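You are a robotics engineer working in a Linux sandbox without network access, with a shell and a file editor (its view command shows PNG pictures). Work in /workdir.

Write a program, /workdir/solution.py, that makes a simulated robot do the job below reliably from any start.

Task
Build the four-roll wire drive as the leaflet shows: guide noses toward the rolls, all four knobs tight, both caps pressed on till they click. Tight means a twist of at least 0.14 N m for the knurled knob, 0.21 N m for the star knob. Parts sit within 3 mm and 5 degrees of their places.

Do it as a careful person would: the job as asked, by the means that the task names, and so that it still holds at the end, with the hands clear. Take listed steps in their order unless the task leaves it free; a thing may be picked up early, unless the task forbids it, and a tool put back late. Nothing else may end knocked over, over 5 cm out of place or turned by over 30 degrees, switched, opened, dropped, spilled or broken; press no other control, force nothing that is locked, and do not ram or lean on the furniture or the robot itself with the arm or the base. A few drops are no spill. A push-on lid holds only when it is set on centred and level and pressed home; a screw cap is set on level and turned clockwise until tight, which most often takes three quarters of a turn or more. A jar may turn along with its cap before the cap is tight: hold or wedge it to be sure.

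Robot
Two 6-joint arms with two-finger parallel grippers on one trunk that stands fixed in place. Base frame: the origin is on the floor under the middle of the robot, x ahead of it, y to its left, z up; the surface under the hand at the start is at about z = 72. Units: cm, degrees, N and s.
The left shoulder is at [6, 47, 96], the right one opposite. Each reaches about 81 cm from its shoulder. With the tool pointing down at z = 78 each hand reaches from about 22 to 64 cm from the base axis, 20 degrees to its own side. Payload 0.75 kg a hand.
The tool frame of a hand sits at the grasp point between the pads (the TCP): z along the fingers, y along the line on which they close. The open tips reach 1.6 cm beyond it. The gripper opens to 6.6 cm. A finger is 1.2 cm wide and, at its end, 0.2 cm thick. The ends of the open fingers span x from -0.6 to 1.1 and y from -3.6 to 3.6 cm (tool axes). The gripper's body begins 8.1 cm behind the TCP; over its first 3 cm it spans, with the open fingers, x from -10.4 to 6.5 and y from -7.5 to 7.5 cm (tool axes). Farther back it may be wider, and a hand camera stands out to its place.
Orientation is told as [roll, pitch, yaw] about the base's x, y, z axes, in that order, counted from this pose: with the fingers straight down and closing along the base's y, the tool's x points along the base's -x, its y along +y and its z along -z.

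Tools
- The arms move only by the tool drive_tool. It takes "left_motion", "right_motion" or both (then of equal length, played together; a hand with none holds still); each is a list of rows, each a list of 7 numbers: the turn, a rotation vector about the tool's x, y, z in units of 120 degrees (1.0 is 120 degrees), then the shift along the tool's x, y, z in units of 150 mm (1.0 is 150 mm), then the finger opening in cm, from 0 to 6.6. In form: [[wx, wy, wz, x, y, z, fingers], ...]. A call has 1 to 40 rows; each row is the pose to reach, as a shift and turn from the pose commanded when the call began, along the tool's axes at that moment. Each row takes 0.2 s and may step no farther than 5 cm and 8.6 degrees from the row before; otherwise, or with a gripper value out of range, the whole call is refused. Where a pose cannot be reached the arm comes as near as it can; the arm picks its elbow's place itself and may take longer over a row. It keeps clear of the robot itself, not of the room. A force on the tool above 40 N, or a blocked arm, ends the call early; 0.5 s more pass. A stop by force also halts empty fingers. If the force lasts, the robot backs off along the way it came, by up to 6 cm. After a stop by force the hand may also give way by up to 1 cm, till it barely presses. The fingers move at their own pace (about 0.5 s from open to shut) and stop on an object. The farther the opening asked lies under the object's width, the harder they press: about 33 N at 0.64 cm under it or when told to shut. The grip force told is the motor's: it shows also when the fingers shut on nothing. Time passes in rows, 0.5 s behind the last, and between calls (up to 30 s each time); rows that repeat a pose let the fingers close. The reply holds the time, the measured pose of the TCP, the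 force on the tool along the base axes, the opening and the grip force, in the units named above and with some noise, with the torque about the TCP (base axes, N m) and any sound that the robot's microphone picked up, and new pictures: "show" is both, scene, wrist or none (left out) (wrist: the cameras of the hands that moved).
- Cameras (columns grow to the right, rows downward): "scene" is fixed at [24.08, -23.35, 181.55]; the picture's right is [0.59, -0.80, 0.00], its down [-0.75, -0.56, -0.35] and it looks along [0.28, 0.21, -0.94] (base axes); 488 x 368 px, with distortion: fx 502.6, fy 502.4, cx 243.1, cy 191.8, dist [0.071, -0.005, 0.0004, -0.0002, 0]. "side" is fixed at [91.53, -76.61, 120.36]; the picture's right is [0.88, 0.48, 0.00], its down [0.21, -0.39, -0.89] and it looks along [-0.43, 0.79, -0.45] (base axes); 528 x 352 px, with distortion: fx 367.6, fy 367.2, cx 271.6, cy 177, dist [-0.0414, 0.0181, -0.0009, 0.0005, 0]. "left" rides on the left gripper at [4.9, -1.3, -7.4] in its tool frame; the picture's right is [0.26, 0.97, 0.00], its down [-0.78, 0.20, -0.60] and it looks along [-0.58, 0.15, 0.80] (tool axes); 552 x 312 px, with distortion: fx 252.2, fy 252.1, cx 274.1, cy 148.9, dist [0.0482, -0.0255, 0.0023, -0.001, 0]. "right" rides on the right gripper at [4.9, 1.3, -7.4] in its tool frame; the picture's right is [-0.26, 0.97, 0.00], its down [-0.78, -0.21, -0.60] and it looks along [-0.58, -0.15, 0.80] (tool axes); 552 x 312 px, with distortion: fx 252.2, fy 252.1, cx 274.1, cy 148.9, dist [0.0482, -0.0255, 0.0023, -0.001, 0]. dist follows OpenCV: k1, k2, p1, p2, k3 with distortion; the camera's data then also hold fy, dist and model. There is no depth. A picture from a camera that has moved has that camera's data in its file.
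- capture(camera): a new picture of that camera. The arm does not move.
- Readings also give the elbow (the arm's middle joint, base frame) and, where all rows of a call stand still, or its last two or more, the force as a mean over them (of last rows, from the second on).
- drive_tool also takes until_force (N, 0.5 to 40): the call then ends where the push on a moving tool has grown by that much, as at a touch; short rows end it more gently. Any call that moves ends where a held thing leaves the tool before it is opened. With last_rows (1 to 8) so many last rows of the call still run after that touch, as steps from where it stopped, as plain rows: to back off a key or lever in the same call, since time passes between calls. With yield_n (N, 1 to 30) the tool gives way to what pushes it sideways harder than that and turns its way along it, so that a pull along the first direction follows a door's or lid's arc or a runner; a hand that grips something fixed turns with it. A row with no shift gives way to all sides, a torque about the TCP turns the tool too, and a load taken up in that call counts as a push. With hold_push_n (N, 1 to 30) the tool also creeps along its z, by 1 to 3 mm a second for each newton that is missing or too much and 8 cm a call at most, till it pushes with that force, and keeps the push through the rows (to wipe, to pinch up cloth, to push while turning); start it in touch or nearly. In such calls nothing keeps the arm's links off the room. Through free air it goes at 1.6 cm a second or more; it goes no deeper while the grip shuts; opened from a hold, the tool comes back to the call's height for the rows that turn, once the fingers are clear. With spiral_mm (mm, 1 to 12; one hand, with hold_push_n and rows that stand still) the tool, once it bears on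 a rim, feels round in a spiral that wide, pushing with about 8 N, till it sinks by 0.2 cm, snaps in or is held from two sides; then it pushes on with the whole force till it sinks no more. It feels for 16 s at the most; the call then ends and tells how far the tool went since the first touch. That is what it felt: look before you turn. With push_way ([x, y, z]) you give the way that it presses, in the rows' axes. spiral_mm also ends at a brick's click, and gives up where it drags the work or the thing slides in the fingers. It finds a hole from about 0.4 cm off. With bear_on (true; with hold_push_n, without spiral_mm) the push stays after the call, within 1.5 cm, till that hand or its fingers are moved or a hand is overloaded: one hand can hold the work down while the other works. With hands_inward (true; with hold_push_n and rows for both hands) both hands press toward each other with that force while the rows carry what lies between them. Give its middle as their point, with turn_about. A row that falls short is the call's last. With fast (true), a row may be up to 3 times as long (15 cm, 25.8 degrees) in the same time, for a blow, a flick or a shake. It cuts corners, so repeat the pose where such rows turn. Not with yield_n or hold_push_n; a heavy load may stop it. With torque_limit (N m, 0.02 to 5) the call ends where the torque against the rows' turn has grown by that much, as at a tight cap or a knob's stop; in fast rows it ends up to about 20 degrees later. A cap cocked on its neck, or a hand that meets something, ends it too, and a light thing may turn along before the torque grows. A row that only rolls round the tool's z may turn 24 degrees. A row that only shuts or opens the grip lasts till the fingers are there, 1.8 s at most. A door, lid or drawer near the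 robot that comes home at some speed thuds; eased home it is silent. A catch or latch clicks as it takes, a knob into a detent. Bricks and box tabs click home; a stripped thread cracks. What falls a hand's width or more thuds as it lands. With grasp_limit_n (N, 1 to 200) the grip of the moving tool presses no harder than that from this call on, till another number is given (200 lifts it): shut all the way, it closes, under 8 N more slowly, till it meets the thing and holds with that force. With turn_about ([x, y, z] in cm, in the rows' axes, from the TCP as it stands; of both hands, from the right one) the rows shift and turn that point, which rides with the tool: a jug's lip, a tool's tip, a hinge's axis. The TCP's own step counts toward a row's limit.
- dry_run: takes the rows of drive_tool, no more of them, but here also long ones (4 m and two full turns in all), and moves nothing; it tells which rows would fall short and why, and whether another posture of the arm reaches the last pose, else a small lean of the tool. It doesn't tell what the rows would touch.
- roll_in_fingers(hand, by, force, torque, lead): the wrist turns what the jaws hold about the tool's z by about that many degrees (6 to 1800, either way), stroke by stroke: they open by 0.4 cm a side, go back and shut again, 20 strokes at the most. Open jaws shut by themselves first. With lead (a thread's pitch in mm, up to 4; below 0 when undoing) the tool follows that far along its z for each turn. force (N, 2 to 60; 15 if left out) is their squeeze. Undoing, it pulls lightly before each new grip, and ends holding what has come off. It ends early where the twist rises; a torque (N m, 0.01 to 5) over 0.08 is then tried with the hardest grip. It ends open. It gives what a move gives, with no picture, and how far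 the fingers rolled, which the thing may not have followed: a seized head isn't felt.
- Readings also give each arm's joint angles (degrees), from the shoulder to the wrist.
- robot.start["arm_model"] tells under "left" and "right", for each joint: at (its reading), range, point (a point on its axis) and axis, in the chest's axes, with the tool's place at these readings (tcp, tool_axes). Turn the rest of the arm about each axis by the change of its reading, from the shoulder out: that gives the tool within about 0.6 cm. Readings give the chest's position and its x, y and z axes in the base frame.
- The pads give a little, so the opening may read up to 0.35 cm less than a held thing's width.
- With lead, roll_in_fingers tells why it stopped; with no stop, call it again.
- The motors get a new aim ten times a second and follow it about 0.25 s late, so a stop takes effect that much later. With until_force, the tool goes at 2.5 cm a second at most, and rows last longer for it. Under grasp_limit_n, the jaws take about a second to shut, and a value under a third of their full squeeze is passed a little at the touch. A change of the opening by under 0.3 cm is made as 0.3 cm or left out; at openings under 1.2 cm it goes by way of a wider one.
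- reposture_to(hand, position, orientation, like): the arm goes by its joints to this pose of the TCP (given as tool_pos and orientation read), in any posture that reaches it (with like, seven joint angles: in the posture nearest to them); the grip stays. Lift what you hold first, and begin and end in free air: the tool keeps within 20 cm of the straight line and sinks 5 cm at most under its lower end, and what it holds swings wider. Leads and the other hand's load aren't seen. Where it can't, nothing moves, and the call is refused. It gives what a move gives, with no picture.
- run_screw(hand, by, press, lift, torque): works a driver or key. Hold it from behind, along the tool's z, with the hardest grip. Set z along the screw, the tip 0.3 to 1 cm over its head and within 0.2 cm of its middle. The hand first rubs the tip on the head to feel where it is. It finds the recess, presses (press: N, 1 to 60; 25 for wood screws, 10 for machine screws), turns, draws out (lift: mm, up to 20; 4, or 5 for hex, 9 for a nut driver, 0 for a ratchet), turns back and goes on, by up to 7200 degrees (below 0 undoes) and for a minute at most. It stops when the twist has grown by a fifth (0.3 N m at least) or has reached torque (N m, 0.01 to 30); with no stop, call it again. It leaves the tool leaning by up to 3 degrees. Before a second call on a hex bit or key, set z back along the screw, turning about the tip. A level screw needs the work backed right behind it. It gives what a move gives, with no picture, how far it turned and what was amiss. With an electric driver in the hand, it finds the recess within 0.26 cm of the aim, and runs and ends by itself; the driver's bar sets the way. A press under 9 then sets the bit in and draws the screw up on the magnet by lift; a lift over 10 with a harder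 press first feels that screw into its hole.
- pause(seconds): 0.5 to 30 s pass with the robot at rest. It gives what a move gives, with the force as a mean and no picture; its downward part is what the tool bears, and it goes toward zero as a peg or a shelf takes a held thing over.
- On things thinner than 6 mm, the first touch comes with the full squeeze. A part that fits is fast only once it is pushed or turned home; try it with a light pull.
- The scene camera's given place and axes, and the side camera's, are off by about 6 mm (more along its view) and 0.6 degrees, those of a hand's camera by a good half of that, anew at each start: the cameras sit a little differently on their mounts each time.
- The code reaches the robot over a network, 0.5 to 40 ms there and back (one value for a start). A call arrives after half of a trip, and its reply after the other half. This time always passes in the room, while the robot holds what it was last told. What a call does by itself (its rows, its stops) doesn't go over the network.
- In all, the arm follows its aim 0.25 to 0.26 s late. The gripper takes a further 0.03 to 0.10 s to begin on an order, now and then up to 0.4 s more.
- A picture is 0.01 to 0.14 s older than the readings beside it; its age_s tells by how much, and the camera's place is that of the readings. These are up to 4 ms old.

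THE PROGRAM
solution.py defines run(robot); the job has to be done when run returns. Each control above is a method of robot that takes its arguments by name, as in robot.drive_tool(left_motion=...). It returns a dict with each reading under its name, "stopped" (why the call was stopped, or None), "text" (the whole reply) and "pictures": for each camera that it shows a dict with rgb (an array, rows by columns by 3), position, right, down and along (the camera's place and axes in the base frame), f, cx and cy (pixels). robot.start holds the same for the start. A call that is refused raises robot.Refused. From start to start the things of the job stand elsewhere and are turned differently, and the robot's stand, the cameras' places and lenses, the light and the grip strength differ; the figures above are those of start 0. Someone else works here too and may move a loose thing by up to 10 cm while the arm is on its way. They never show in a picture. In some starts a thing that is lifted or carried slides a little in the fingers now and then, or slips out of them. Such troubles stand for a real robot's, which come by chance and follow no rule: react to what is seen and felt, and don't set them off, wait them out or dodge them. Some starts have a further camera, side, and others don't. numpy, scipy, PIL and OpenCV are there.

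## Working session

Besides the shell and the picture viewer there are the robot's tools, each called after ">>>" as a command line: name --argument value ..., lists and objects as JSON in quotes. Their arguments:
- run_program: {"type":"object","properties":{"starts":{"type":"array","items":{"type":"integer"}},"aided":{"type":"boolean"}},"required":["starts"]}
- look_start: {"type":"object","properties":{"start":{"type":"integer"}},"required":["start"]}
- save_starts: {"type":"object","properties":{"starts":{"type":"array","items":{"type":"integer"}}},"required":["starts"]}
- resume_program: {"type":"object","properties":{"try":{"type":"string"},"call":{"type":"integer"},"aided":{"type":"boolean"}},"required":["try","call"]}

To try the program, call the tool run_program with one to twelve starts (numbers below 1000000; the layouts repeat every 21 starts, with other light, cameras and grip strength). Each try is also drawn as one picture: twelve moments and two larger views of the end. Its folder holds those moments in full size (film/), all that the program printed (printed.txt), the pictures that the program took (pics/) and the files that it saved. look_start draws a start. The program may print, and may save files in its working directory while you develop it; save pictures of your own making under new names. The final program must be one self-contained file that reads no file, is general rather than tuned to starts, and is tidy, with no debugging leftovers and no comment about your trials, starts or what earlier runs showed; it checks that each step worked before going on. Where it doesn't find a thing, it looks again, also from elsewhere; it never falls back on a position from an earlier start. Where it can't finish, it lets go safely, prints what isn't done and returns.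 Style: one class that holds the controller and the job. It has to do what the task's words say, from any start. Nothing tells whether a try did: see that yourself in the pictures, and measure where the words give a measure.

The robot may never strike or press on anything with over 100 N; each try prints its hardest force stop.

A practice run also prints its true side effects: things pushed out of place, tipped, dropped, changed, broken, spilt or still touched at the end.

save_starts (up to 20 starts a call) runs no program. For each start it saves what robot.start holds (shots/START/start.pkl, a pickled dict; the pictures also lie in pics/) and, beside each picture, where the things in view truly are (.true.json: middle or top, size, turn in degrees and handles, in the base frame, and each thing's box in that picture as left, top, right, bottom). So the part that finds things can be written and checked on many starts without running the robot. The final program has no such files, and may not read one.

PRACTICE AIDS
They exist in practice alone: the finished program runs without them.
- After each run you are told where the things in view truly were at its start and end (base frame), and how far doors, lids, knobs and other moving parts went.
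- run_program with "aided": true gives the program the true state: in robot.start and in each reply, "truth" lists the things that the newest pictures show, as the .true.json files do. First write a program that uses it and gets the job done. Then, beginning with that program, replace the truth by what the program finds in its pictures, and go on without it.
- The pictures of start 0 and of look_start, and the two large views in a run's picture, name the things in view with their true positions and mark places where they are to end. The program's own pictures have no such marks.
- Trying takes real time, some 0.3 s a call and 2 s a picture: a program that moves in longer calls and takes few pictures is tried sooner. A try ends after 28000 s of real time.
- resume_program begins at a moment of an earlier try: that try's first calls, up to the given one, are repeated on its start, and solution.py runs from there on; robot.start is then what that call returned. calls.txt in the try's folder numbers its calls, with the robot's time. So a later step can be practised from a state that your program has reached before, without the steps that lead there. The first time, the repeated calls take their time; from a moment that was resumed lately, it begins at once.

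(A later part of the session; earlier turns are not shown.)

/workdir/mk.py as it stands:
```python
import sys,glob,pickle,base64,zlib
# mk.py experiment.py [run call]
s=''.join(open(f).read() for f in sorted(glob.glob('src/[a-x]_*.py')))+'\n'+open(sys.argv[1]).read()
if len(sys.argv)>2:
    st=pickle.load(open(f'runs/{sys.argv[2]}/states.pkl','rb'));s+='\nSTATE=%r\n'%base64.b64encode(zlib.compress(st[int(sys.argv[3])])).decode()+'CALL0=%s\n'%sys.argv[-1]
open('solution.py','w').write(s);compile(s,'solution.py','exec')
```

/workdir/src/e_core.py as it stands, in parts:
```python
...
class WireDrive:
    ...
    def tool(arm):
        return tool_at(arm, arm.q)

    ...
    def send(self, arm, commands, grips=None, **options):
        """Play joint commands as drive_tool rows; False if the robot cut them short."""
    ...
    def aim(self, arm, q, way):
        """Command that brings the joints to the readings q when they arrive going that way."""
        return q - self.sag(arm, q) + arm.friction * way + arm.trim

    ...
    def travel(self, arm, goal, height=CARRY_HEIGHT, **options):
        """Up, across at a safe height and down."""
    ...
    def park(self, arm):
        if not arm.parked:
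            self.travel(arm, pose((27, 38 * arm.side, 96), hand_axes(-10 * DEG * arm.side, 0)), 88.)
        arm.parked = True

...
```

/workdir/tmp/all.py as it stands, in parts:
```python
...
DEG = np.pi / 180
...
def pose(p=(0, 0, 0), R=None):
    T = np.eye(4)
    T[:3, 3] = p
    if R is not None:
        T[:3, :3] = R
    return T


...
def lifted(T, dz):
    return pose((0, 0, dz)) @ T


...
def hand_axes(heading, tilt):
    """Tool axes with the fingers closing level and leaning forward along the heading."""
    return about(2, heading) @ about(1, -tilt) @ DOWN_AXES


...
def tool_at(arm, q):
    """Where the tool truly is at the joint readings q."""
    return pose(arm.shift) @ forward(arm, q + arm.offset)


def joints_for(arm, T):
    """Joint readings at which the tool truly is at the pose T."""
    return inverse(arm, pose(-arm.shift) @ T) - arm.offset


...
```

```bash
cd /workdir && cut -c1-230 runs/016_start2/printed.txt | sed -n 15,290p
```

```text
   [16] fingers 0.9857142857142858 [ 0.03  0.10 -0.03  0.09 -0.10  0.33]
True
[54.21 -4.98 77.42  0.00  0.00 -0.34]
--- pinion right merit 1.10 tilt 12.0
   [17] first 0.86 70 [-0.11 -0.08  0.27 -0.04  0.18  1.08]
   [18] second 0.79 104 [ 0.08  0.07 -0.22  0.11  0.08  0.46]
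   [19]    hover [ 0.09  0.00 -0.07] [-0.10  0.11 -0.08  0.12 -0.11 -0.36]
   [20] hover miss [ 0.09  0.00 -0.07] down miss [0.06 0.07 0.12]
   [21] width 3.46 33.4 [0.13 0.14 0.12]
   [24] plate left 0.82 165 [-0.01  0.04  0.02 -0.06 -0.01  0.00]
   [24] plate right 0.89 105 [ 0.01  0.04  0.01 -0.25  0.04 -0.17]
   [24] hold 0.91 71 [ 0.12  0.16 -0.16 -0.11 -1.07 -3.32] [ 0.66 -0.04  2.12]
== mark 24 over pinion t 80.7
   [25]    hover [-0.04 -0.05 -0.30] [ 0.00  0.28 -0.00 -0.04 -0.06  0.12]
   [26]    hover [-0.01  0.05 -0.23] [ 0.04  0.17  0.14  0.01 -0.38 -0.07]
   [27]    hover [-0.00  0.01  0.26] [ 0.02 -0.26  0.01 -0.03  0.16  0.07]
   [28]   h 1.46 [ 0.01  0.03  1.40  0.05 -0.07 -0.02] [0.4, 0.8, 0.6]
   [29]   h 0.90 [ 0.04  0.04  1.30  0.09 -0.20  0.06] [-1.6, -1.4, 4.5]
  [30] stopped: stopped in row 2 (right hand): it sank and bears again, or is held from two sides; the commanded pose is now the measured one []
  spiral [ 0.02 -0.01  0.62  0.04 -0.28  0.15] 3.4000000000000057 ['the right tool went since the first touch: [-0.04, -0.06, -0.65]', 'stopped in row 2 (right hand): it sank and bears again, or is held from two sides; the command
   [34] plate left 0.81 163 [-0.04  0.04  0.03 -0.08  0.02  0.04]
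   [34] plate right 0.84 113 [ 0.02  0.04 -0.01 -0.22  0.03 -0.16]
   [34] hold 0.79 76 [-0.01  0.02 -0.02 -3.41  1.65 -0.70] [ 0.71 -0.03  2.12]
   [35]    hover [-0.12 -0.03 -0.26] [ 0.01  0.14  0.21  0.13 -0.11 -0.09]
   [36]    hover [-0.01  0.07 -0.00] [ 0.08  0.17 -0.35 -0.10  0.24  0.15]
   [37]    hover [ 0.06 -0.11 -0.06] [-0.18 -0.08  0.31  0.22 -0.27 -0.04]
   [38]    hover [ 0.04 -0.02 -0.05] [-0.00  0.16 -0.23 -0.12  0.13 -0.12]
   [39]   h 1.15 [-0.00  0.01  1.30 -0.10 -0.19  0.25] [0.1, 0.7, 0.7]
   [40]   h 0.80 [-0.02 -0.00  0.79 -0.09 -0.19  0.26] [0.3, -1.3, 1.6]
   [41]   h 0.29 [-0.03 -0.01  0.29 -0.18 -0.14  0.26] [-1.0, -0.4, 2.3]
   [42]   h -0.21 [-0.01  0.01 -0.01 -0.18 -0.13  0.47] [-2.4, -1.4, 4.8]
   [45] plate left 0.79 159 [-0.03  0.03  0.02 -0.12 -0.02 -0.00]
after (np.float64(0.85), array([-0.16,  0.22,  0.11, -0.26, -0.05, -0.04])) [([50.2, -4.5, 78.0], -93.0, 0)]
== mark 45 done pinion t 113.1
--- gear left merit 0.97 tilt 36.0
   [47] first 0.99 70 [-0.14  0.20  0.25  0.15  0.21  0.00]
   [48] second 0.86 104 [  0.18  -0.21  -0.32   0.04   0.04 -22.81]
   [49]    hover [-0.02  0.15  0.17] [ 0.11 -0.52  0.81 -0.32 -0.49  0.16]
   [50]    hover [0.01 0.02 0.02] [-0.01  0.04 -0.21  0.38  0.29 -0.60]
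   [51] hover miss [0.01 0.02 0.02] down miss [0.02 0.07 0.04]
   [52] width 4.22 32.3 [ 0.08 -0.03  0.06]
   [55] plate right 0.89 196 [ 0.05  0.06 -0.01 -0.13 -0.03 -0.01]
   [55] plate left 0.84 75 [-0.04  0.03  0.03  0.01 -0.09  0.08]
   [55] hold 0.94 78 [ 0.05 -0.01  0.11  0.28 -0.30 -0.03] [0.88 0.06 1.75]
== mark 55 over gear t 142.5
   [56]    hover [0.26 0.00 0.48] [ 0.22 -0.33 -0.03 -0.44 -0.16  0.42]
   [57]    hover [-0.20  0.03 -0.28] [-0.16 -0.02  0.45  0.22 -0.17 -0.27]
   [58]    hover [ 0.05 -0.02  0.10] [ 0.02  0.15 -0.50  0.15  0.39 -0.28]
   [59]    hover [0.10 0.02 0.04] [ 0.08 -0.18  0.42 -0.33 -0.54  0.37]
   [60]   h 2.97 [ 0.06  0.09  3.03 -0.03 -0.36  0.24] [-0.3, -0.4, 1.0]
   [61]   h 2.53 [-0.10  0.10  2.29 -0.06  0.15  0.03] [-2.9, 2.7, 0.9]
   [62]   h 1.79 [-0.00  0.04  2.03 -0.35 -0.12  0.30] [-3.1, 0.1, 2.2]
   [63]   h 1.53 [ 0.01  0.05  1.55 -0.28 -0.04  0.21] [-1.2, 0.3, 1.7]
   [64]   h 1.05 [-0.00  0.06  1.01 -0.26 -0.03  0.23] [-1.7, -0.1, 2.6]
   [65]   h 0.51 [-0.00  0.04  0.51 -0.25 -0.03  0.15] [-1.9, -0.3, 1.4]
   [66]   h 0.01 [ 0.01  0.07  0.05 -0.16 -0.07  0.12] [-2.0, 0.7, 2.7]
   [69] plate right 0.88 171 [ 0.04  0.03 -0.04 -0.13 -0.04 -0.01]
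after (np.float64(0.57), array([-0.04, -0.28,  0.20,  0.20, -0.20, -0.43])) [([55.2, 12.5, 72.5], -99.0, 0), ([52.0, -0.9, 78.0], -113.0, 0)]
== mark 69 done gear t 163.2
--- gear left merit 0.41 tilt 48.0
   [71] first 0.96 70 [-0.01  0.18  0.25  0.21 -0.04  0.10]
   [72] second 0.93 104 [ 0.04 -0.15 -0.25  0.07  0.00  3.34]
   [73]    hover [-0.16  0.14 -0.16] [ 0.08  0.07  0.11  0.29  0.30 -0.06]
   [74]    hover [ 0.05 -0.02 -0.01] [ 0.08  0.23 -0.35 -0.11  0.29 -0.03]
   [75] hover miss [ 0.05 -0.02 -0.01] down miss [0.05 0.01 0.11]
   [76] width 4.16 33.2 [ 0.24 -0.01  0.10]
   [79] plate right 0.86 165 [ 0.02  0.11 -0.02 -0.01 -0.02 -0.01]
   [79] plate left 0.91 90 [-0.10  0.05  0.01 -0.09 -0.03 -0.06]
   [79] hold 0.96 84 [ 0.02  0.01  0.02  0.38 -0.73  0.07] [1.04 0.08 1.75]
== mark 79 over gear t 194.3
   [80]    hover [0.14 0.04 0.21] [ 0.14 -0.22  0.23 -0.66 -0.31  0.55]
   [81]    hover [-0.06  0.06 -0.22] [ 0.00  0.17 -0.13  0.29  0.33 -0.11]
   [82]    hover [ 0.02 -0.09  0.16] [-0.06 -0.05 -0.11  0.18 -0.10 -0.17]
   [83]    hover [0.05 0.03 0.03] [-0.01 -0.09  0.17  0.16 -0.26 -0.14]
   [84]   h 2.96 [ 0.03  0.08  2.72  0.21 -0.04  0.08] [-2.7, 3.1, 0.2]
   [85]   h 2.22 [ 0.08  0.09  2.34  0.12 -0.06  0.20] [-1.8, 1.1, 0.0]
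   [86]   h 1.84 [ 0.17 -0.02  2.31 -0.35 -0.24  0.28] [-0.5, 0.3, 3.2]
  [87] stopped: stopped in row 2 (left hand): it sank and bears again, or is held from two sides; the commanded pose is now the measured one []
  spiral [ 0.07 -0.14  0.13 -0.35 -1.53  1.03] 10.899999999999977 ['the left tool went since the first touch: [-0.11, -0.11, -2.16]', 'stopped in row 2 (left hand): it sank and bears again, or is held from two sides; the commanded
   [90] plate right 0.84 144 [ 0.02  0.14 -0.03 -0.03 -0.09  0.02]
after (np.float64(0.69), array([-0.18, -0.21,  0.14,  0.07, -0.34, -0.47])) [([52.0, -8.1, 78.0], -71.0, 0), ([52.0, -0.9, 78.0], -113.0, 0)]
== mark 90 done gear t 221.5
--- drive right merit 1.02 tilt 29.999999999999996
   [92] first 0.71 96 [ 0.08  0.03 -0.12  0.31 -0.05  0.53]
   [93] second 0.26 192 [ 0.01  0.06 -0.10  0.13  0.04  3.73]
pick failed
moved drive
--- drive left merit 1.00 tilt 29.999999999999996
   [96] first 0.91 96 [ 0.04 -0.01 -0.11 -0.07  0.13  0.64]
   [97] second 0.88 192 [-0.00  0.00 -0.00 -0.04  0.03  1.03]
   [98]    hover [-0.19  0.15 -0.21] [-0.01  0.19  0.26  0.01 -0.06  0.13]
   [99]    hover [-0.06  0.01 -0.05] [-0.12  0.10 -0.10  0.21  0.10 -0.19]
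   [100] hover miss [-0.06  0.01 -0.05] down miss [-0.07  0.05 -0.03]
   [101] width 3.86 33.1 [-0.02  0.00 -0.05]
   [104] plate right 0.81 154 [ 0.03  0.09 -0.02 -0.08 -0.07  0.04]
   [104] plate left 0.88 74 [-0.04  0.02  0.04 -0.02 -0.02  0.05]
   [104] hold 0.83 155 [ 0.02  0.01  0.02 -0.00 -0.18  0.49] [0.83 0.04 1.82]
== mark 104 over drive t 275.5
   [105]    hover [ 0.13 -0.04  0.13] [ 0.04  0.03 -0.23  0.03 -0.05 -0.07]
   [106]    hover [-0.02  0.03 -0.01] [ 0.04 -0.27  0.66 -0.19 -0.62  0.19]
   [107]   h 1.92 [ 0.01 -0.03  1.98 -0.16  0.20 -0.02] [0.1, -0.5, 0.7]
   [108]   h 1.48 [ 0.07  0.00  1.47 -0.16  0.19  0.00] [0.4, -0.4, 0.4]
   [109]   h 0.97 [ 0.04 -0.01  0.98 -0.11  0.25  0.07] [-0.7, 0.4, 0.6]
   [110]   h 0.48 [ 0.04 -0.02  0.53 -0.11  0.25  0.08] [0.0, -0.6, 1.4]
   [111]   h 0.03 [ 0.02 -0.06  0.01 -0.11  0.24  0.10] [-0.3, 0.2, 2.6]
   [114] plate right 0.84 132 [ 0.05  0.07 -0.03 -0.07 -0.06  0.12]
after (np.float64(0.64), array([ 0.02, -0.04, -0.02, -0.01, -0.70,  0.06])) [([52.0, -0.9, 79.1], -12.0, 0), ([43.8, 9.5, 72.6], -61.0, 0)]
== mark 114 done drive t 289.3
--- drive left merit 0.84 tilt 48.0
   [116] first 0.87 96 [ 0.08 -0.01 -0.07 -0.09  0.08  0.01]
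   [117] second 0.87 192 [ 0.01  0.00  0.02 -0.07 -0.09 -0.45]
   [118]    hover [-0.14  0.01 -0.04] [-0.13  0.01 -0.05  0.36  0.16 -0.26]
   [119]    hover [-0.08 -0.00 -0.07] [ 0.04  0.04  0.26 -0.39 -0.07  0.26]
   [120] hover miss [-0.08 -0.00 -0.07] down miss [0.09 0.02 0.04]
   [121] width 3.89 33.1 [0.20 0.00 0.03]
   [124] plate right 0.87 140 [ 0.03  0.15 -0.06 -0.09 -0.14  0.20]
   [124] plate left 0.81 123 [-0.05  0.02  0.01  0.03 -0.10  0.24]
   [124] hold 0.85 165 [ 0.06  0.03 -0.01  0.19 -0.09  0.11] [1.05 0.03 1.74]
== mark 124 over drive t 325.9
   [125]    hover [ 0.09 -0.04  0.18] [-0.05 -0.10  0.08  0.99 -0.24 -0.85]
   [126]    hover [-0.02  0.01 -0.08] [ 0.10  0.03  0.01 -0.83 -0.06  0.44]
   [127]   h 1.85 [ 0.10  0.02  1.70  0.49 -0.23  0.01] [-1.4, 1.7, 1.0]
   [128]   h 1.20 [ 0.12 -0.01  1.29  0.44 -0.27  0.09] [-0.8, 1.5, 1.1]
   [129]   h 0.79 [ 0.06 -0.02  0.89  0.34 -0.09 -0.10] [-0.5, 1.3, 0.7]
   [130]   h 0.39 [ 0.09 -0.00  0.37  0.30 -0.01 -0.19] [-2.1, 2.0, 2.1]
   [131]   h -0.13 [ 0.05 -0.03  0.02  0.31 -0.02 -0.09] [-3.1, 4.0, 3.8]
   [134] plate right 0.85 134 [ 0.01  0.16 -0.06 -0.09 -0.19  0.14]
after (np.float64(0.61), array([ 0.04, -0.00,  0.00,  0.27, -0.49, -2.99])) [([52.0, -0.9, 79.1], -12.0, 0), ([52.0, -8.1, 79.1], 19.0, 0)]
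== mark 134 done drive t 339.7
--- knurl left merit 1.02 tilt 24.0
   [136] first 0.85 64 [ 0.12  0.01 -0.04 -0.00  0.02 -0.81]
   [137] second 0.86 128 [-0.01  0.02  0.04  0.04 -0.00 -1.18]
   [138]    hover [-0.15  0.10 -0.20] [ 0.06  0.06  0.21 -0.13  0.06 -0.09]
   [139]    hover [ 0.12 -0.08  0.21] [ 0.01 -0.27  0.27 -0.17 -0.58  0.34]
   [140]    hover [-0.14 -0.06 -0.20] [-0.18  0.22 -0.10  0.39  0.24 -0.55]
   [141] hover miss [-0.14 -0.06 -0.20] down miss [-0.05 -0.02  0.10]
   [142] width 2.41 34.0 [ 0.06 -0.06  0.12]
   [145] plate right 0.86 120 [ 0.02  0.14 -0.05  0.02 -0.12  0.13]
   [145] plate left 0.87 77 [-0.03  0.03  0.05  0.03 -0.02  0.08]
   [145] hold 0.8 101 [ 0.05 -0.05  0.04  0.06 -0.03 -3.65] [0.80 0.03 2.06]
== mark 145 over knurl t 373.9
   [146]    hover [-0.01  0.15 -0.26] [ 0.09  0.15  0.12 -0.01  0.07  0.16]
   [147]    hover [ 0.14 -0.14  0.47] [-0.04 -0.23 -0.30  0.19 -0.03 -0.16]
   [148]    hover [-0.08  0.03 -0.26] [-0.02  0.18  0.07 -0.04 -0.01 -0.02]
   [149]    hover [-0.03  0.02  0.02] [-0.05 -0.38  0.74  0.16 -0.52 -0.07]
   [150]   h 0.75 [ 0.02  0.03  0.89 -0.02 -0.20  0.01] [0.3, -0.2, 1.6]
   [151]   h 0.39 [ 0.03  0.00  0.69 -0.08 -0.14 -0.02] [-4.0, 3.5, 4.3]
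   [152]   h 0.19 [ 0.04 -0.01  0.68 -0.08 -0.14  0.07] [-6.5, 5.6, 8.5]
== mark 152 on thread t 387.4
   [154] plate right 0.93 109 [ 0.05  0.12 -0.08 -0.03 -0.08  0.12]
   [154] plate left 0.89 70 [-0.04  0.03  0.04 -0.02  0.07  0.03]
[([52.0, -0.9, 81.1], -85.0, 0), ([68.5, 24.7, 72.7], -74.0, 0)]
stroke 0 [  0.03  -0.05   0.68  -0.05  -0.19 -21.78] [0.05, -0.02, 0.09] [-7.1, 6.5, 2.6] 2.41 [([52.0, -0.9, 81.1], -107.0, 0), ([68.5, 24.7, 72.7], -74.0, 0)] []
     [([52.0, -0.9, 81.1], -108.0, 0), ([68.5, 24.7, 72.7], -74.0, 0)]
stroke 1 [  0.05  -0.15   0.59  -0.15  -0.67 -21.73] [-0.04, -0.02, 0.04] [-1.5, 1.2, -0.8] 2.44 [([52.0, -0.9, 81.1], -152.0, 0), ([68.5, 24.7, 72.7], -74.0, 0)] []
stroke 2 [ -0.01   0.00   0.62  -0.05  -0.05 -21.72] [-0.04, -0.07, 0.06] [-9.1, 7.6, 1.8] 2.41 [([52.0, -0.9, 81.0], 163.0, 0), ([68.5, 24.7, 72.7], -74.0, 0)] []
stroke 3 [ -0.02   0.06   0.49   0.01  -0.39 -21.56] [0.12, -0.12, 0.07] [-4.0, 4.4, 0.5] 2.41 [([52.0, -0.9, 81.0], 120.0, 0), ([68.5, 24.7, 72.7], -74.0, 0)] []
stroke 4 [ -0.02   0.08   0.62   0.31   0.29 -21.85] [0.0, -0.2, 0.06] [-9.9, 9.3, 3.4] 2.41 [([52.0, -0.9, 81.0], 75.0, 0), ([68.5, 24.7, 72.7], -74.0, 0)] []
     [([52.0, -0.9, 81.0], 75.0, 0), ([68.5, 24.7, 72.7], -74.0, 0)]
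stroke 5 [ -0.00   0.02   0.52   0.17   0.15 -21.74] [-0.05, -0.07, 0.09] [-7.4, 7.7, 2.0] 2.41 [([52.0, -0.9, 81.0], 32.0, 0), ([68.5, 24.7, 72.7], -74.0, 0)] []
stroke 6 [ -0.03   0.08   0.50   0.02  -0.12 -21.66] [0.1, 0.05, 0.04] [-7.0, 6.5, 2.8] 2.44 [([52.0, -0.9, 81.0], -12.0, 0), ([68.5, 24.7, 72.7], -74.0, 0)] []
stroke 7 [ -0.01   0.06   0.62   0.04   0.14 -21.87] [-0.08, -0.05, 0.07] [-8.2, 7.7, 1.6] 2.38 [([52.0, -0.9, 81.0], -56.0, 0), ([68.5, 24.7, 72.7], -74.0, 0)] []
stroke 8 [  0.01   0.01   0.56   0.09  -0.05 -21.68] [0.08, 0.04, 0.04] [-6.1, 5.7, 1.9] 2.44 [([52.0, -0.9, 81.0], -101.0, 0), ([68.5, 24.7, 72.7], -74.0, 0)] []
     [([52.0, -0.9, 81.0], -101.0, 0), ([68.5, 24.7, 72.7], -74.0, 0)]
stroke 9 [ -0.03   0.09   0.53   0.37   0.08 -21.86] [-0.12, -0.27, 0.07] [-7.9, 6.8, 2.9] 2.38 [([52.0, -0.9, 81.0], -144.0, 0), ([68.5, 24.7, 72.7], -74.0, 0)] []
stroke 10 [  0.01   0.01   0.48   0.03   0.01 -21.92] [-0.07, -0.18, 0.04] [-8.2, 7.0, 2.4] 2.44 [([52.0, -0.9, 80.9], 172.0, 0), ([68.5, 24.7, 72.7], -74.0, 0)] []
stroke 11 [  0.02  -0.03   0.57  -0.18  -0.05 -21.55] [-0.11, -0.08, 0.04] [-6.5, 5.5, 2.0] 2.38 [([52.0, -0.9, 80.9], 128.0, 0), ([68.5, 24.7, 72.7], -74.0, 0)] []
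stroke 12 [ -0.01   0.02   0.52   0.17   0.01 -21.99] [-0.08, -0.18, 0.05] [-7.7, 7.7, 2.0] 2.44 [([52.0, -0.9, 80.9], 84.0, 0), ([68.5, 24.7, 72.7], -74.0, 0)] []
     [([52.0, -0.9, 80.9], 84.0, 0), ([68.5, 24.7, 72.7], -74.0, 0)]
stroke 13 [  0.01  -0.03   0.51  -0.04   0.09 -21.57] [-0.03, 0.01, 0.09] [-7.0, 6.8, 1.4] 2.38 [([52.0, -0.9, 80.9], 39.0, 0), ([68.5, 24.7, 72.7], -74.0, 0)] []
stroke 14 [ -0.01   0.02   0.54   0.09  -0.05 -21.58] [-0.06, -0.04, 0.08] [-7.0, 5.7, 0.6] 2.44 [([52.0, -0.9, 80.9], -4.0, 0), ([68.5, 24.7, 72.7], -74.0, 0)] []
stroke 15 [ -0.02   0.00   0.56  -0.12  -0.26 -21.75] [0.12, 0.14, 0.06] [-6.5, 5.6, 2.2] 2.41 [([52.0, -0.9, 80.9], -48.0, 0), ([68.5, 24.7, 72.7], -74.0, 0)] []
stroke 16 [ -0.02   0.02   0.42   0.10  -0.06 -21.87] [0.09, 0.03, 0.08] [-6.7, 6.2, 1.7] 2.44 [([52.0, -0.9, 80.9], -92.0, 0), ([68.5, 24.7, 72.7], -74.0, 0)] []
     [([52.0, -0.9, 80.9], -92.0, 0), ([68.5, 24.7, 72.7], -74.0, 0)]
stroke 17 [  0.01  -0.07   0.53   0.07  -0.47 -21.94] [0.06, -0.09, 0.06] [-1.7, 1.4, 0.7] 2.41 [([52.0, -0.9, 80.9], -139.0, 0), ([68.5, 24.7, 72.7], -74.0, 0)] []
stroke 18 [  0.04  -0.09   0.56   0.21  -0.19 -21.82] [-0.06, -0.1, 0.07] [-6.6, 5.3, 1.2] 2.44 [([52.0, -0.9, 80.8], 177.0, 0), ([68.5, 24.7, 72.7], -74.0, 0)] []
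stroke 19 [  0.03  -0.07   0.56  -0.05  -0.19 -21.78] [0.03, 0.03, 0.03] [-5.4, 4.9, 1.2] 2.41 [([52.0, -0.9, 80.8], 132.0, 0), ([68.5, 24.7, 72.7], -74.0, 0)] []
stroke 20 [ -0.01   0.07   0.54   0.16  -0.13 -21.93] [0.1, -0.06, 0.06] [-8.7, 8.4, 3.3] 2.44 [([52.0, -0.9, 80.8], 88.0, 0), ([68.5, 24.7, 72.7], -74.0, 0)] []
     [([52.0, -0.9, 80.8], 88.0, 0), ([68.5, 24.7, 72.7], -74.0, 0)]
stroke 21 [  0.02  -0.09   0.53  -0.05  -0.19 -21.88] [-0.04, 0.01, 0.09] [-5.5, 4.7, 2.3] 2.41 [([52.0, -0.9, 80.8], 43.0, 0), ([68.5, 24.7, 72.7], -74.0, 0)] []
stroke 22 [  0.01  -0.06   0.53   0.01  -0.40 -21.98] [0.02, -0.06, 0.07] [-4.6, 5.1, 1.6] 2.41 [([52.0, -0.9, 80.8], -1.0, 0), ([68.5, 24.7, 72.7], -74.0, 0)] []
stroke 23 [  0.04   0.01   0.52   0.09  -0.06 -21.79] [0.12, 0.04, 0.04] [-4.3, 5.1, 3.7] 2.41 [([52.0, -0.9, 80.8], -45.0, 0), ([68.5, 24.7, 72.7], -74.0, 0)] []
== mark 250 turned t 601.0
   [253] plate right 0.85 109 [ 0.03  0.15 -0.07 -0.02 -0.11  0.13]
after (np.float64(0.88), array([ 0.04,  0.56,  0.26,  0.33,  0.00, -1.87])) [([52.0, -0.9, 80.8], -45.0, 0), ([68.5, 24.7, 72.7], -74.0, 0)]
== mark 253 done knurl t 604.0
--- knurl left merit 0.73 tilt 48.0
   [255] first 0.88 64 [ 0.02 -0.02 -0.03  0.05 -0.09  0.00]
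   [256] second 0.88 128 [-0.01  0.02  0.03  0.05 -0.13 -1.77]
   [257]    hover [-0.04 -0.05 -0.11] [-0.00  0.17 -0.12 -0.07  0.18  0.42]
   [258] hover miss [-0.04 -0.05 -0.11] down miss [-0.09  0.06 -0.02]
   [259] width 2.41 32.8 [0.00 0.02 0.02]
   [262] plate right 0.81 128 [ 0.02  0.15 -0.04 -0.07 -0.15  0.13]
   [262] plate left 0.81 106 [-0.10  0.05  0.06  0.07 -0.02  0.19]
   [262] hold 0.77 98 [ 0.01  0.01  0.08  0.43 -0.06 -0.03] [1.01 0.04 1.77]
== mark 262 over knurl t 635.0
   [263]    hover [-0.17  0.09 -0.26] [-0.01 -0.08  0.49 -0.32 -0.10 -0.21]
   [264]    hover [ 0.11 -0.02 -0.06] [-0.05  0.30 -0.39  0.78  0.09 -0.05]
   [265]    hover [-0.08 -0.05  0.15] [-0.11 -0.22  0.22  0.35 -0.09 -0.21]
   [266]    hover [ 0.16 -0.08  0.19] [ 0.06  0.06 -0.28  0.25 -0.21 -0.25]
   [267]   h 0.92 [ 0.15 -0.13  1.01 -0.54 -0.09  0.10] [0.0, -0.8, 2.1]
   [268]   h 0.51 [ 0.17 -0.21  0.97 -0.81 -0.21  0.11] [-1.2, 2.5, 4.7]
== mark 268 on thread t 647.7
   [270] plate right 0.91 118 [ 0.03  0.18 -0.04 -0.00 -0.15  0.15]
   [270] plate left 0.83 86 [-0.08  0.06  0.04 -0.04 -0.02  0.12]
[([52.0, -0.9, 80.8], -45.0, 0), ([52.2, -8.3, 81.4], -63.0, 1)]
stroke 0 [  0.05  -0.32   0.97  -0.95  -0.51 -21.55] [0.02, -0.03, 0.06] [-5.3, 4.9, 3.6] 2.41 [([52.0, -0.9, 80.8], -45.0, 0), ([52.1, -8.3, 81.4], -85.0, 1)] []
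     [([52.0, -0.9, 80.8], -45.0, 0), ([52.6, -8.6, 81.1], -99.0, 50)]
stroke 1 [  0.20  -0.21   0.97  -1.14  -0.32 -21.52] [-0.01, -0.02, 0.0] [-4.9, 2.7, 1.5] 2.18 [([52.0, -0.9, 80.8], -45.0, 0), ([52.7, -8.9, 81.1], -125.0, 45)] []
stroke 2 [  0.08  -0.21   0.81  -0.56  -0.41 -21.69] [-0.04, -0.02, 0.05] [-4.9, 4.2, 2.5] 0.0 [([52.0, -0.9, 80.8], -45.0, 0), ([56.2, -9.1, 78.2], -78.0, 0)] []
  [283] stopped: stopped in row 8 (left hand): the held thing left the tool; the commanded pose is now the measured one []
stroke 3 [ 0.20 -0.24  0.76 -0.58 -0.34 -1.75] [-0.04, -0.01, 0.0] [-0.1, 0.4, 1.0] 0.0 [([52.0, -0.9, 80.8], -45.0, 0), ([56.2, -9.1, 78.2], -78.0, 0)] ['stopped in row 8 (left hand): the held thing left the tool; the commanded p
== mark 283 turned t 680.7
   [286] plate right 0.89 120 [ 0.02  0.16 -0.05 -0.03 -0.09  0.15]
after (np.float64(0.53), array([-0.30,  0.83,  0.67, -0.07, -0.11,  0.93])) [([52.0, -0.9, 80.8], -45.0, 0), ([56.2, -9.1, 78.2], -78.0, 0)]
== mark 286 done knurl t 683.8
== mark 286 end t 683.8
```

```bash
cd /workdir && cat t38.py; python t38.py | head -60; cat runs/016_start2/calls.txt | sed -n 20,32p | cut -c1-250
```

```text
from dev import *
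np.set_printoptions(precision=2,suppress=True,linewidth=200)
L=loadlog('009_start1');W=restore('010_start1');a=W.right
q0=None
for i,l in enumerate(L[1:],1):
    T=read_pose(l[2],'right');q=inverse(a,T)
    if q0 is None: q0,T0=q,T
    print(i,l[3]['note'],(q-q0)/DEG,(T[:3,3]-T0[:3,3])*10)
1  [0.00 0.00 0.00 0.00 0.00 0.00] [0.00 0.00 0.00]
2 zero [ 0.01 -0.00 -0.01 -0.01 -0.08  0.02] [0.20 0.30 0.20]
3 zero [ 0.01  0.09 -0.15  0.03 -0.15 -0.10] [0.60 0.90 0.10]
4 zero [ 0.02  0.11 -0.18  0.03 -0.13 -0.09] [0.60 1.00 0.10]
5 zero [ 0.02  0.11 -0.18  0.03 -0.13 -0.09] [0.60 1.00 0.10]
6 zero [ 0.03  0.12 -0.21  0.03 -0.12 -0.08] [0.60 1.10 0.10]
7 zero [ 0.04  0.14 -0.23  0.02 -0.11 -0.07] [0.60 1.20 0.10]
8 zero [ 0.05  0.15 -0.26  0.02 -0.09 -0.06] [0.60 1.30 0.10]
9 zero [ 0.05  0.18 -0.28  0.02 -0.09 -0.05] [0.60 1.40 0.00]
10 zero [ 0.07  0.16 -0.29  0.01 -0.07 -0.03] [0.50 1.50 0.20]
11 zero [ 0.06  0.16 -0.29  0.06 -0.07 -0.17] [0.50 1.50 0.20]
12 zero [ 0.06  0.17 -0.32  0.06 -0.06 -0.16] [0.50 1.60 0.20]
13 zero [ 0.07  0.19 -0.34  0.06 -0.05 -0.16] [0.50 1.70 0.20]
14 zero [ 0.08  0.21 -0.37  0.05 -0.05 -0.15] [0.50 1.80 0.10]
15 zero [ 0.08  0.21 -0.37  0.05 -0.05 -0.15] [0.50 1.80 0.10]
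16 pause [ 0.09  0.16 -0.25  0.04 -0.21 -0.13] [0.50 1.90 0.10]
17 pause [ 0.13  0.19 -0.28 -0.11 -0.21  0.01] [0.50 2.00 0.00]
18 pause [ 0.15  0.17 -0.20 -0.12 -0.26  0.03] [ 0.30  2.00 -0.20]
19 pause [ 0.15  0.18 -0.20 -0.12 -0.28  0.03] [ 0.30  2.00 -0.30]
20 pause [ 0.14  0.19 -0.22 -0.07 -0.27 -0.10] [ 0.30  2.10 -0.30]
21 pause [ 0.15  0.21 -0.24 -0.07 -0.27 -0.09] [ 0.30  2.20 -0.40]
22 pause [ 0.16  0.21 -0.24 -0.08 -0.27 -0.07] [ 0.20  2.30 -0.40]
23 pause [ 0.16  0.22 -0.24 -0.08 -0.29 -0.07] [ 0.20  2.30 -0.50]
24 zero5 [ 0.17  0.23 -0.26 -0.08 -0.27 -0.06] [ 0.20  2.40 -0.50]
25 zero5 [ 0.18  0.26 -0.29 -0.09 -0.27 -0.05] [ 0.20  2.50 -0.60]
26 zero5 [ 0.18  0.29 -0.34 -0.08 -0.26 -0.05] [ 0.30  2.60 -0.70]
27 zero5 [ 0.17  0.30 -0.33 -0.03 -0.28 -0.19] [ 0.30  2.60 -0.80]
28 zero5 [ 0.18  0.30 -0.33 -0.04 -0.28 -0.17] [ 0.20  2.70 -0.80]
29 zero5 [ 0.19  0.32 -0.35 -0.04 -0.28 -0.16] [ 0.20  2.80 -0.90]
30 zero5 [ 0.19  0.33 -0.34 -0.05 -0.29 -0.16] [ 0.20  2.80 -1.00]
31 zero5 [ 0.21  0.40 -0.48 -0.05 -0.13 -0.15] [ 0.10  2.90 -1.10]
32 zero5 [ 0.21  0.40 -0.48 -0.05 -0.13 -0.15] [ 0.10  2.90 -1.10]
33 zero5 [ 0.21  0.42 -0.50 -0.05 -0.12 -0.14] [ 0.10  3.00 -1.20]
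34 waist [ 0.21  0.42 -0.50 -0.05 -0.12 -0.14] [ 0.10  3.00 -1.20]
35 waist [ 0.22  0.40 -0.47 -0.05 -0.14 -0.13] [ 0.00  3.00 -1.20]
36 waist [ 0.21  0.40 -0.47 -0.00 -0.15 -0.27] [ 0.00  3.00 -1.20]
37 waist [ 0.22  0.40 -0.45 -0.00 -0.06 -0.26] [-0.30  2.80 -1.40]
38 waist [ 0.22  0.39 -0.46 -0.00 -0.04 -0.26] [-0.30  2.80 -1.20]
39 waist [ 0.22  0.39 -0.49 -0.01 -0.01 -0.26] [-0.30  2.90 -1.10]
40 waist [ 0.22  0.40 -0.53 -0.00  0.02 -0.27] [-0.20  2.90 -1.00]
41 waist [ 0.22  0.42 -0.56 -0.00  0.03 -0.26] [-0.20  3.00 -1.00]
42 waist [ 0.22  0.42 -0.56 -0.00  0.03 -0.26] [-0.20  3.00 -1.00]
43 waist [ 0.22  0.42 -0.56 -0.00  0.03 -0.26] [-0.20  3.00 -1.00]
44 waist [ 0.23  0.43 -0.59 -0.01  0.05 -0.25] [-0.20  3.10 -1.00]
45 waist [ 0.22  0.45 -0.62 -0.00  0.06 -0.26] [-0.10  3.10 -1.00]
46 waist [ 0.22  0.45 -0.62 -0.00  0.06 -0.26] [-0.10  3.10 -1.00]
47 waist [ 0.22  0.45 -0.62 -0.00  0.06 -0.26] [-0.10  3.10 -1.00]
48 back [ 0.25  0.05 -0.92 -0.09  0.17 -0.27] [1.30 4.50 5.00]
49 back [ 0.25  0.02 -0.95 -0.04  0.11 -0.40] [1.50 4.80 5.50]
50 back [ 0.26  0.06 -0.96 -0.05  0.09 -0.38] [1.50 4.90 5.20]
51 back [ 0.26 -0.08 -1.05 -0.04  0.22 -0.39] [1.70 5.10 7.10]
52 back [ 0.25 -0.14 -0.57 -0.05 -0.10 -0.39] [0.90 4.20 5.10]
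53 back [ 0.27 -0.05 -1.02 -0.05  0.17 -0.37] [1.60 5.20 6.70]
54 back [ 0.27 -0.06 -0.95 -0.05  0.10 -0.37] [1.50 5.10 6.40]
55 back [ 0.26 -0.03 -0.93 -0.05  0.25 -0.39] [1.10 4.60 5.80]
56 back [ 0.27  0.06 -0.99 -0.01  0.12 -0.50] [1.40 5.10 5.40]
57 back [ 0.27  0.05 -1.08 -0.00  0.22 -0.50] [1.50 5.20 5.90]
58 back [ 0.27  0.03 -0.89 -0.01  0.04 -0.48] [1.20 5.00 5.10]
59 back [ 0.28 -0.03 -0.78 -0.02 -0.10 -0.47] [1.20 5.10 5.30]
60 dither [ 0.25  0.24 -0.60  0.30  0.44 -0.81] [-1.50  3.30  0.60]
20 69.7 s drive_tool
21 70.8 s drive_tool
22 75.5 s drive_tool
23 80.7 s drive_tool
24 80.8 s capture
25 83.3 s drive_tool
26 85.9 s drive_tool
27 88.4 s drive_tool
28 89.5 s drive_tool
29 90.6 s drive_tool
30 94.0 s drive_tool
31 95.1 s drive_tool
32 95.8 s drive_tool
```

```bash
cd /workdir && cat > exp3.py <<'E'
def experiment(R,W):
    W.park(W.left);a=W.right
    for goal in (pose((52,-2,82),hand_axes(45*DEG,30*DEG)),pose((60,-6,82),hand_axes(50*DEG,45*DEG))):
        W.travel(a,goal,90);q=joints_for(a,goal)
        above = joints_for(a, lifted(goal, .8)) - q
        a.way = np.where(np.abs(above) > .05 * DEG, -np.sign(above), 1)
        back = above - a.way * (2 * a.friction + np.array([.2, 0, .2, .3, .3, .3]) * DEG)
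        c=W.aim(a,q,a.way);print('way',a.way,back/DEG)
        for name,prof,jit in (('A',(1,1,1,.7,.45,.28,.15,.06,0,0),0),('B',(1,1,1,0,0),0),('C',(1,1,.5,0,0),0),('D',(1,1,1,.6,.3,0,0,0,0,0),0),('Aj',(1,1,1,.7,.45,.28,.15,.06,0,0),1),('Bj',(1,1,1,0,0),1),('Dj',(1,1,1,.6,.3,0,0,0,0,0),1)):
            D=[];rng=np.random.default_rng(0)
            for k in range(8):
                j=rng.normal(size=6)*.2*DEG*jit
                W.send(a,[c+j+back*t for t in prof]);D.append(np.r_[(W.tool(a)[:3,3]-tool_at(a,q+j)[:3,3])*10,(a.q-q-j)/DEG])
            D=np.array(D);print(name,'mean',D.mean(0),'std',D.std(0))
            if name in('A','Aj'): print(D)
E
python mk.py exp3.py
```

```text
(no output)
```

>>> run_program --starts '[2]' --aided true

```text
start 2: the program ran to its end; ended at 251 s after 115 calls; force stops 0; side effects: none; picture: runs/017_start2/film.png
truly, at the start (base frame, cm): motor pinion middle [35.9, 5.4, 72.5], turned -99.0 degrees; inlet wire guide middle [55.7, 19.1, 73.3], turned -59.0 degrees; middle wire guide middle [48.8, 26.0, 73.3], turned -110.0 degrees; outlet wire guide middle [51.5, 20.0, 73.3], turned -82.0 degrees; drive gear middle [55.2, 12.5, 72.5], turned -99.0 degrees; drive roll middle [35.7, 12.0, 72.6], turned -112.0 degrees; pressure arm middle [46.0, -19.8, 73.5], turned -60.0 degrees; pressure roll middle [39.9, -27.8, 72.6], turned -93.0 degrees; drive gear middle [64.2, 14.7, 72.5], turned -73.0 degrees; drive roll middle [43.8, 9.5, 72.6], turned -61.0 degrees; pressure arm middle [62.2, -22.2, 73.5], turned -81.0 degrees; pressure roll middle [46.4, -29.8, 72.6], turned -67.0 degrees; knurled knob middle [61.7, 24.4, 72.7], turned -58.0 degrees; star knob middle [60.9, -27.7, 73.0], turned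 -89.0 degrees; axle cap middle [40.7, -36.4, 72.7], turned -105.0 degrees; knurled knob middle [68.5, 24.7, 72.7], turned -74.0 degrees
truly, at the end (base frame, cm): motor pinion middle [35.9, 5.4, 72.5], turned -99.0 degrees; inlet wire guide middle [55.7, 19.1, 73.3], turned -59.0 degrees; middle wire guide middle [48.8, 26.0, 73.3], turned -110.0 degrees; outlet wire guide middle [51.5, 20.0, 73.3], turned -82.0 degrees; drive gear middle [55.2, 12.5, 72.5], turned -99.0 degrees; drive roll middle [35.7, 12.0, 72.6], turned -112.0 degrees; pressure arm middle [46.0, -19.8, 73.5], turned -60.0 degrees; pressure roll middle [39.9, -27.8, 72.6], turned -93.0 degrees; drive gear middle [64.2, 14.7, 72.5], turned -73.0 degrees; drive roll middle [43.8, 9.5, 72.6], turned -61.0 degrees; pressure arm middle [62.2, -22.2, 73.5], turned -81.0 degrees; pressure roll middle [46.4, -29.8, 72.6], turned -67.0 degrees; knurled knob middle [61.7, 24.4, 72.7], turned -58.0 degrees; star knob middle [60.9, -27.7, 73.0], turned -89.0 degrees; axle cap middle [40.7, -36.4, 72.7], turned -105.0 degrees; knurled knob middle [68.5, 24.7, 72.7], turned -74.0 degrees
1 -1.35 -3.74 -0.07  0.40 -0.18 -0.07  0.29  0.01]
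 [-1.17 -0.94 -3.01 -0.05  0.19  0.08  0.32  0.21  0.21]
 [ 1.13 -0.19 -0.12 -0.07  0.06 -0.02 -0.06 -0.24  0.11]
 [ 0.83 -0.78 -2.17 -0.12  0.34 -0.31  0.08  0.22  0.13]
 [-0.15  0.45 -2.52  0.04  0.34 -0.19  0.01 -0.03  0.46]
 [ 0.58 -0.13 -1.21 -0.07  0.15 -0.02  0.12 -0.20 -0.14]
 [-0.32 -2.02 -4.31 -0.14  0.30  0.11  0.18  0.11  0.03]
 [ 0.93 -0.39 -1.50 -0.08  0.22 -0.13 -0.01 -0.10  0.27]]
Bj mean [ 0.83 -0.66 -1.40 -0.13  0.15  0.01  0.17 -0.18 -0.16] std [0.76 0.73 0.74 0.06 0.15 0.29 0.15 0.22 0.24]
Dj mean [ 0.37 -0.46 -2.53 -0.03  0.34 -0.23 -0.13  0.13  0.12] std [0.59 0.37 1.49 0.06 0.18 0.23 0.17 0.22 0.26]
way [ 1.00  1.00  1.00  1.00 -1.00 -1.00] [-0.76 -2.39 -0.81 -1.68  1.10  2.04]
A mean [ 0.16 -0.21 -0.74 -0.01  0.08 -0.01 -0.03 -0.06 -0.01] std [0.74 0.62 1.34 0.04 0.08 0.19 0.70 0.20 0.57]
[[ 1.40  0.00  0.50 -0.00  0.12 -0.29 -0.53 -0.08  0.66]
 [ 0.10  0.80  0.10 -0.01  0.03  0.12  1.18 -0.34 -1.06]
 [ 0.30 -0.10  1.00  0.02 -0.06 -0.14 -0.65  0.17  0.16]
 [-1.00 -1.40 -3.00  0.04  0.03  0.37 -0.69 -0.20  0.30]
 [-0.60  0.20 -0.90  0.02  0.09 -0.09 -0.12  0.23  0.20]
 [-0.30 -0.80 -2.70  0.01  0.21 -0.07 -0.72  0.11  0.64]
 [ 0.90  0.00 -0.30 -0.09  0.15 -0.14  0.61 -0.08 -0.49]
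 [ 0.50 -0.40 -0.60 -0.07  0.05  0.12  0.66 -0.28 -0.49]]
B mean [-0.19 -1.22 -0.60 -0.09 -0.07  0.18  0.05  0.09 -0.02] std [0.93 1.73 1.37 0.14 0.37 0.72 0.85 0.42 0.97]
C mean [ 0.51 -0.37 -0.44 -0.07  0.10 -0.11  0.08  0.06 -0.03] std [0.45 0.86 0.65 0.10 0.10 0.18 0.37 0.25 0.39]
D mean [-0.21 -0.60 -1.10 -0.04  0.03  0.14  0.14 -0.07 -0.15] std [0.58 0.09 1.14 0.06 0.10 0.20 0.40 0.26 0.37]
Aj mean [ 0.04 -0.92 -1.02 -0.05  0.02  0.11 -0.08 -0.05  0.05] std [1.25 0.53 1.60 0.07 0.11 0.18 0.34 0.16 0.34]
[[ 0.83 -0.25  0.08 -0.02  0.02  0.05  0.12 -0.34 -0.02]
 [ 0.53 -0.59 -0.63 -0.07  0.08 -0.02  0.15 -0.05 -0.02]
 [-0.37 -1.66 -0.99 -0.05 -0.13  0.36 -0.34 -0.10  0.03]
 [ 0.52 -1.86  0.07 -0.13 -0.14  0.22 -0.18 -0.04 -0.17]
 [ 0.40 -0.97 -2.28 -0.03  0.22 -0.09 -0.54 -0.01  0.80]
 [ 1.11 -0.46  0.20 -0.10  0.05 -0.03  0.48 -0.19 -0.47]
 [ 0.41 -0.90  0.15 -0.11 -0.04  0.02  0.14  0.10  0.02]
 [-3.10 -0.71 -4.71  0.12  0.11  0.40 -0.49  0.20  0.19]]
Bj mean [ 0.02 -1.07 -0.24 -0.11 -0.02 -0.02 -0.10  0.32  0.11] std [0.51 0.79 1.09 0.07 0.19 0.24 0.30 0.17 0.29]
Dj mean [-0.36 -0.40 -0.83 -0.02  0.02  0.08  0.07  0.04 -0.15] std [0.96 0.73 1.28 0.10 0.09 0.28 0.46 0.22 0.42]
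== mark 115 end t 250.6
```

```bash
cd /workdir; cat runs/017_start2/printed.txt | cut -c1-200
```

```text
way [ 1.00  1.00  1.00  1.00 -1.00  1.00] [-0.76 -2.36 -0.89 -0.59  1.31 -0.80]
A mean [ 0.28 -0.43 -2.29 -0.05  0.26 -0.09  0.03 -0.04  0.07] std [0.59 0.95 1.94 0.03 0.16 0.16 0.23 0.19 0.23]
[[ 0.40 -1.10 -1.30 -0.09  0.06  0.11 -0.01 -0.07  0.01]
 [ 0.70 -0.30 -1.20 -0.04  0.17 -0.09 -0.13 -0.08  0.25]
 [ 1.00  0.40 -1.30 -0.03  0.24 -0.13 -0.06 -0.31  0.28]
 [-0.70 -1.30 -6.30 -0.04  0.63 -0.18  0.02  0.25  0.11]
 [ 0.40 -0.60 -1.50 -0.02  0.11  0.10 -0.23 -0.21  0.25]
 [-0.70 -1.90 -4.80 -0.05  0.35  0.10 -0.13  0.15  0.23]
 [ 0.60  1.20 -0.60 -0.01  0.23 -0.26  0.26 -0.17 -0.13]
 [ 0.50  0.20 -1.30 -0.11  0.28 -0.32  0.50  0.15 -0.41]]
B mean [ 0.66 -0.30 -2.57 -0.07  0.37 -0.24  0.07  0.01  0.04] std [0.30 0.61 1.18 0.07 0.19 0.26 0.17 0.29 0.21]
C mean [ 0.51 -0.34 -1.82 -0.06  0.28 -0.23  0.05  0.11  0.06] std [0.45 0.85 0.94 0.04 0.07 0.20 0.10 0.15 0.25]
D mean [ 0.84 -0.80 -1.97 -0.09  0.29 -0.24 -0.09  0.14  0.05] std [0.52 0.45 0.77 0.03 0.13 0.20 0.15 0.18 0.11]
Aj mean [ 0.23 -0.67 -2.32 -0.07  0.25 -0.08  0.07  0.03  0.14] std [0.73 0.72 1.29 0.05 0.11 0.13 0.12 0.19 0.17]
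[[ 0.01 -1.35 -3.74 -0.07  0.40 -0.18 -0.07  0.29  0.01]
 [-1.17 -0.94 -3.01 -0.05  0.19  0.08  0.32  0.21  0.21]
 [ 1.13 -0.19 -0.12 -0.07  0.06 -0.02 -0.06 -0.24  0.11]
 [ 0.83 -0.78 -2.17 -0.12  0.34 -0.31  0.08  0.22  0.13]
 [-0.15  0.45 -2.52  0.04  0.34 -0.19  0.01 -0.03  0.46]
 [ 0.58 -0.13 -1.21 -0.07  0.15 -0.02  0.12 -0.20 -0.14]
 [-0.32 -2.02 -4.31 -0.14  0.30  0.11  0.18  0.11  0.03]
 [ 0.93 -0.39 -1.50 -0.08  0.22 -0.13 -0.01 -0.10  0.27]]
Bj mean [ 0.83 -0.66 -1.40 -0.13  0.15  0.01  0.17 -0.18 -0.16] std [0.76 0.73 0.74 0.06 0.15 0.29 0.15 0.22 0.24]
Dj mean [ 0.37 -0.46 -2.53 -0.03  0.34 -0.23 -0.13  0.13  0.12] std [0.59 0.37 1.49 0.06 0.18 0.23 0.17 0.22 0.26]
way [ 1.00  1.00  1.00  1.00 -1.00 -1.00] [-0.76 -2.39 -0.81 -1.68  1.10  2.04]
A mean [ 0.16 -0.21 -0.74 -0.01  0.08 -0.01 -0.03 -0.06 -0.01] std [0.74 0.62 1.34 0.04 0.08 0.19 0.70 0.20 0.57]
[[ 1.40  0.00  0.50 -0.00  0.12 -0.29 -0.53 -0.08  0.66]
 [ 0.10  0.80  0.10 -0.01  0.03  0.12  1.18 -0.34 -1.06]
 [ 0.30 -0.10  1.00  0.02 -0.06 -0.14 -0.65  0.17  0.16]
 [-1.00 -1.40 -3.00  0.04  0.03  0.37 -0.69 -0.20  0.30]
 [-0.60  0.20 -0.90  0.02  0.09 -0.09 -0.12  0.23  0.20]
 [-0.30 -0.80 -2.70  0.01  0.21 -0.07 -0.72  0.11  0.64]
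 [ 0.90  0.00 -0.30 -0.09  0.15 -0.14  0.61 -0.08 -0.49]
 [ 0.50 -0.40 -0.60 -0.07  0.05  0.12  0.66 -0.28 -0.49]]
B mean [-0.19 -1.22 -0.60 -0.09 -0.07  0.18  0.05  0.09 -0.02] std [0.93 1.73 1.37 0.14 0.37 0.72 0.85 0.42 0.97]
C mean [ 0.51 -0.37 -0.44 -0.07  0.10 -0.11  0.08  0.06 -0.03] std [0.45 0.86 0.65 0.10 0.10 0.18 0.37 0.25 0.39]
D mean [-0.21 -0.60 -1.10 -0.04  0.03  0.14  0.14 -0.07 -0.15] std [0.58 0.09 1.14 0.06 0.10 0.20 0.40 0.26 0.37]
Aj mean [ 0.04 -0.92 -1.02 -0.05  0.02  0.11 -0.08 -0.05  0.05] std [1.25 0.53 1.60 0.07 0.11 0.18 0.34 0.16 0.34]
[[ 0.83 -0.25  0.08 -0.02  0.02  0.05  0.12 -0.34 -0.02]
 [ 0.53 -0.59 -0.63 -0.07  0.08 -0.02  0.15 -0.05 -0.02]
 [-0.37 -1.66 -0.99 -0.05 -0.13  0.36 -0.34 -0.10  0.03]
 [ 0.52 -1.86  0.07 -0.13 -0.14  0.22 -0.18 -0.04 -0.17]
 [ 0.40 -0.97 -2.28 -0.03  0.22 -0.09 -0.54 -0.01  0.80]
 [ 1.11 -0.46  0.20 -0.10  0.05 -0.03  0.48 -0.19 -0.47]
 [ 0.41 -0.90  0.15 -0.11 -0.04  0.02  0.14  0.10  0.02]
 [-3.10 -0.71 -4.71  0.12  0.11  0.40 -0.49  0.20  0.19]]
Bj mean [ 0.02 -1.07 -0.24 -0.11 -0.02 -0.02 -0.10  0.32  0.11] std [0.51 0.79 1.09 0.07 0.19 0.24 0.30 0.17 0.29]
Dj mean [-0.36 -0.40 -0.83 -0.02  0.02  0.08  0.07  0.04 -0.15] std [0.96 0.73 1.28 0.10 0.09 0.28 0.46 0.22 0.42]
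== mark 115 end t 250.6
```

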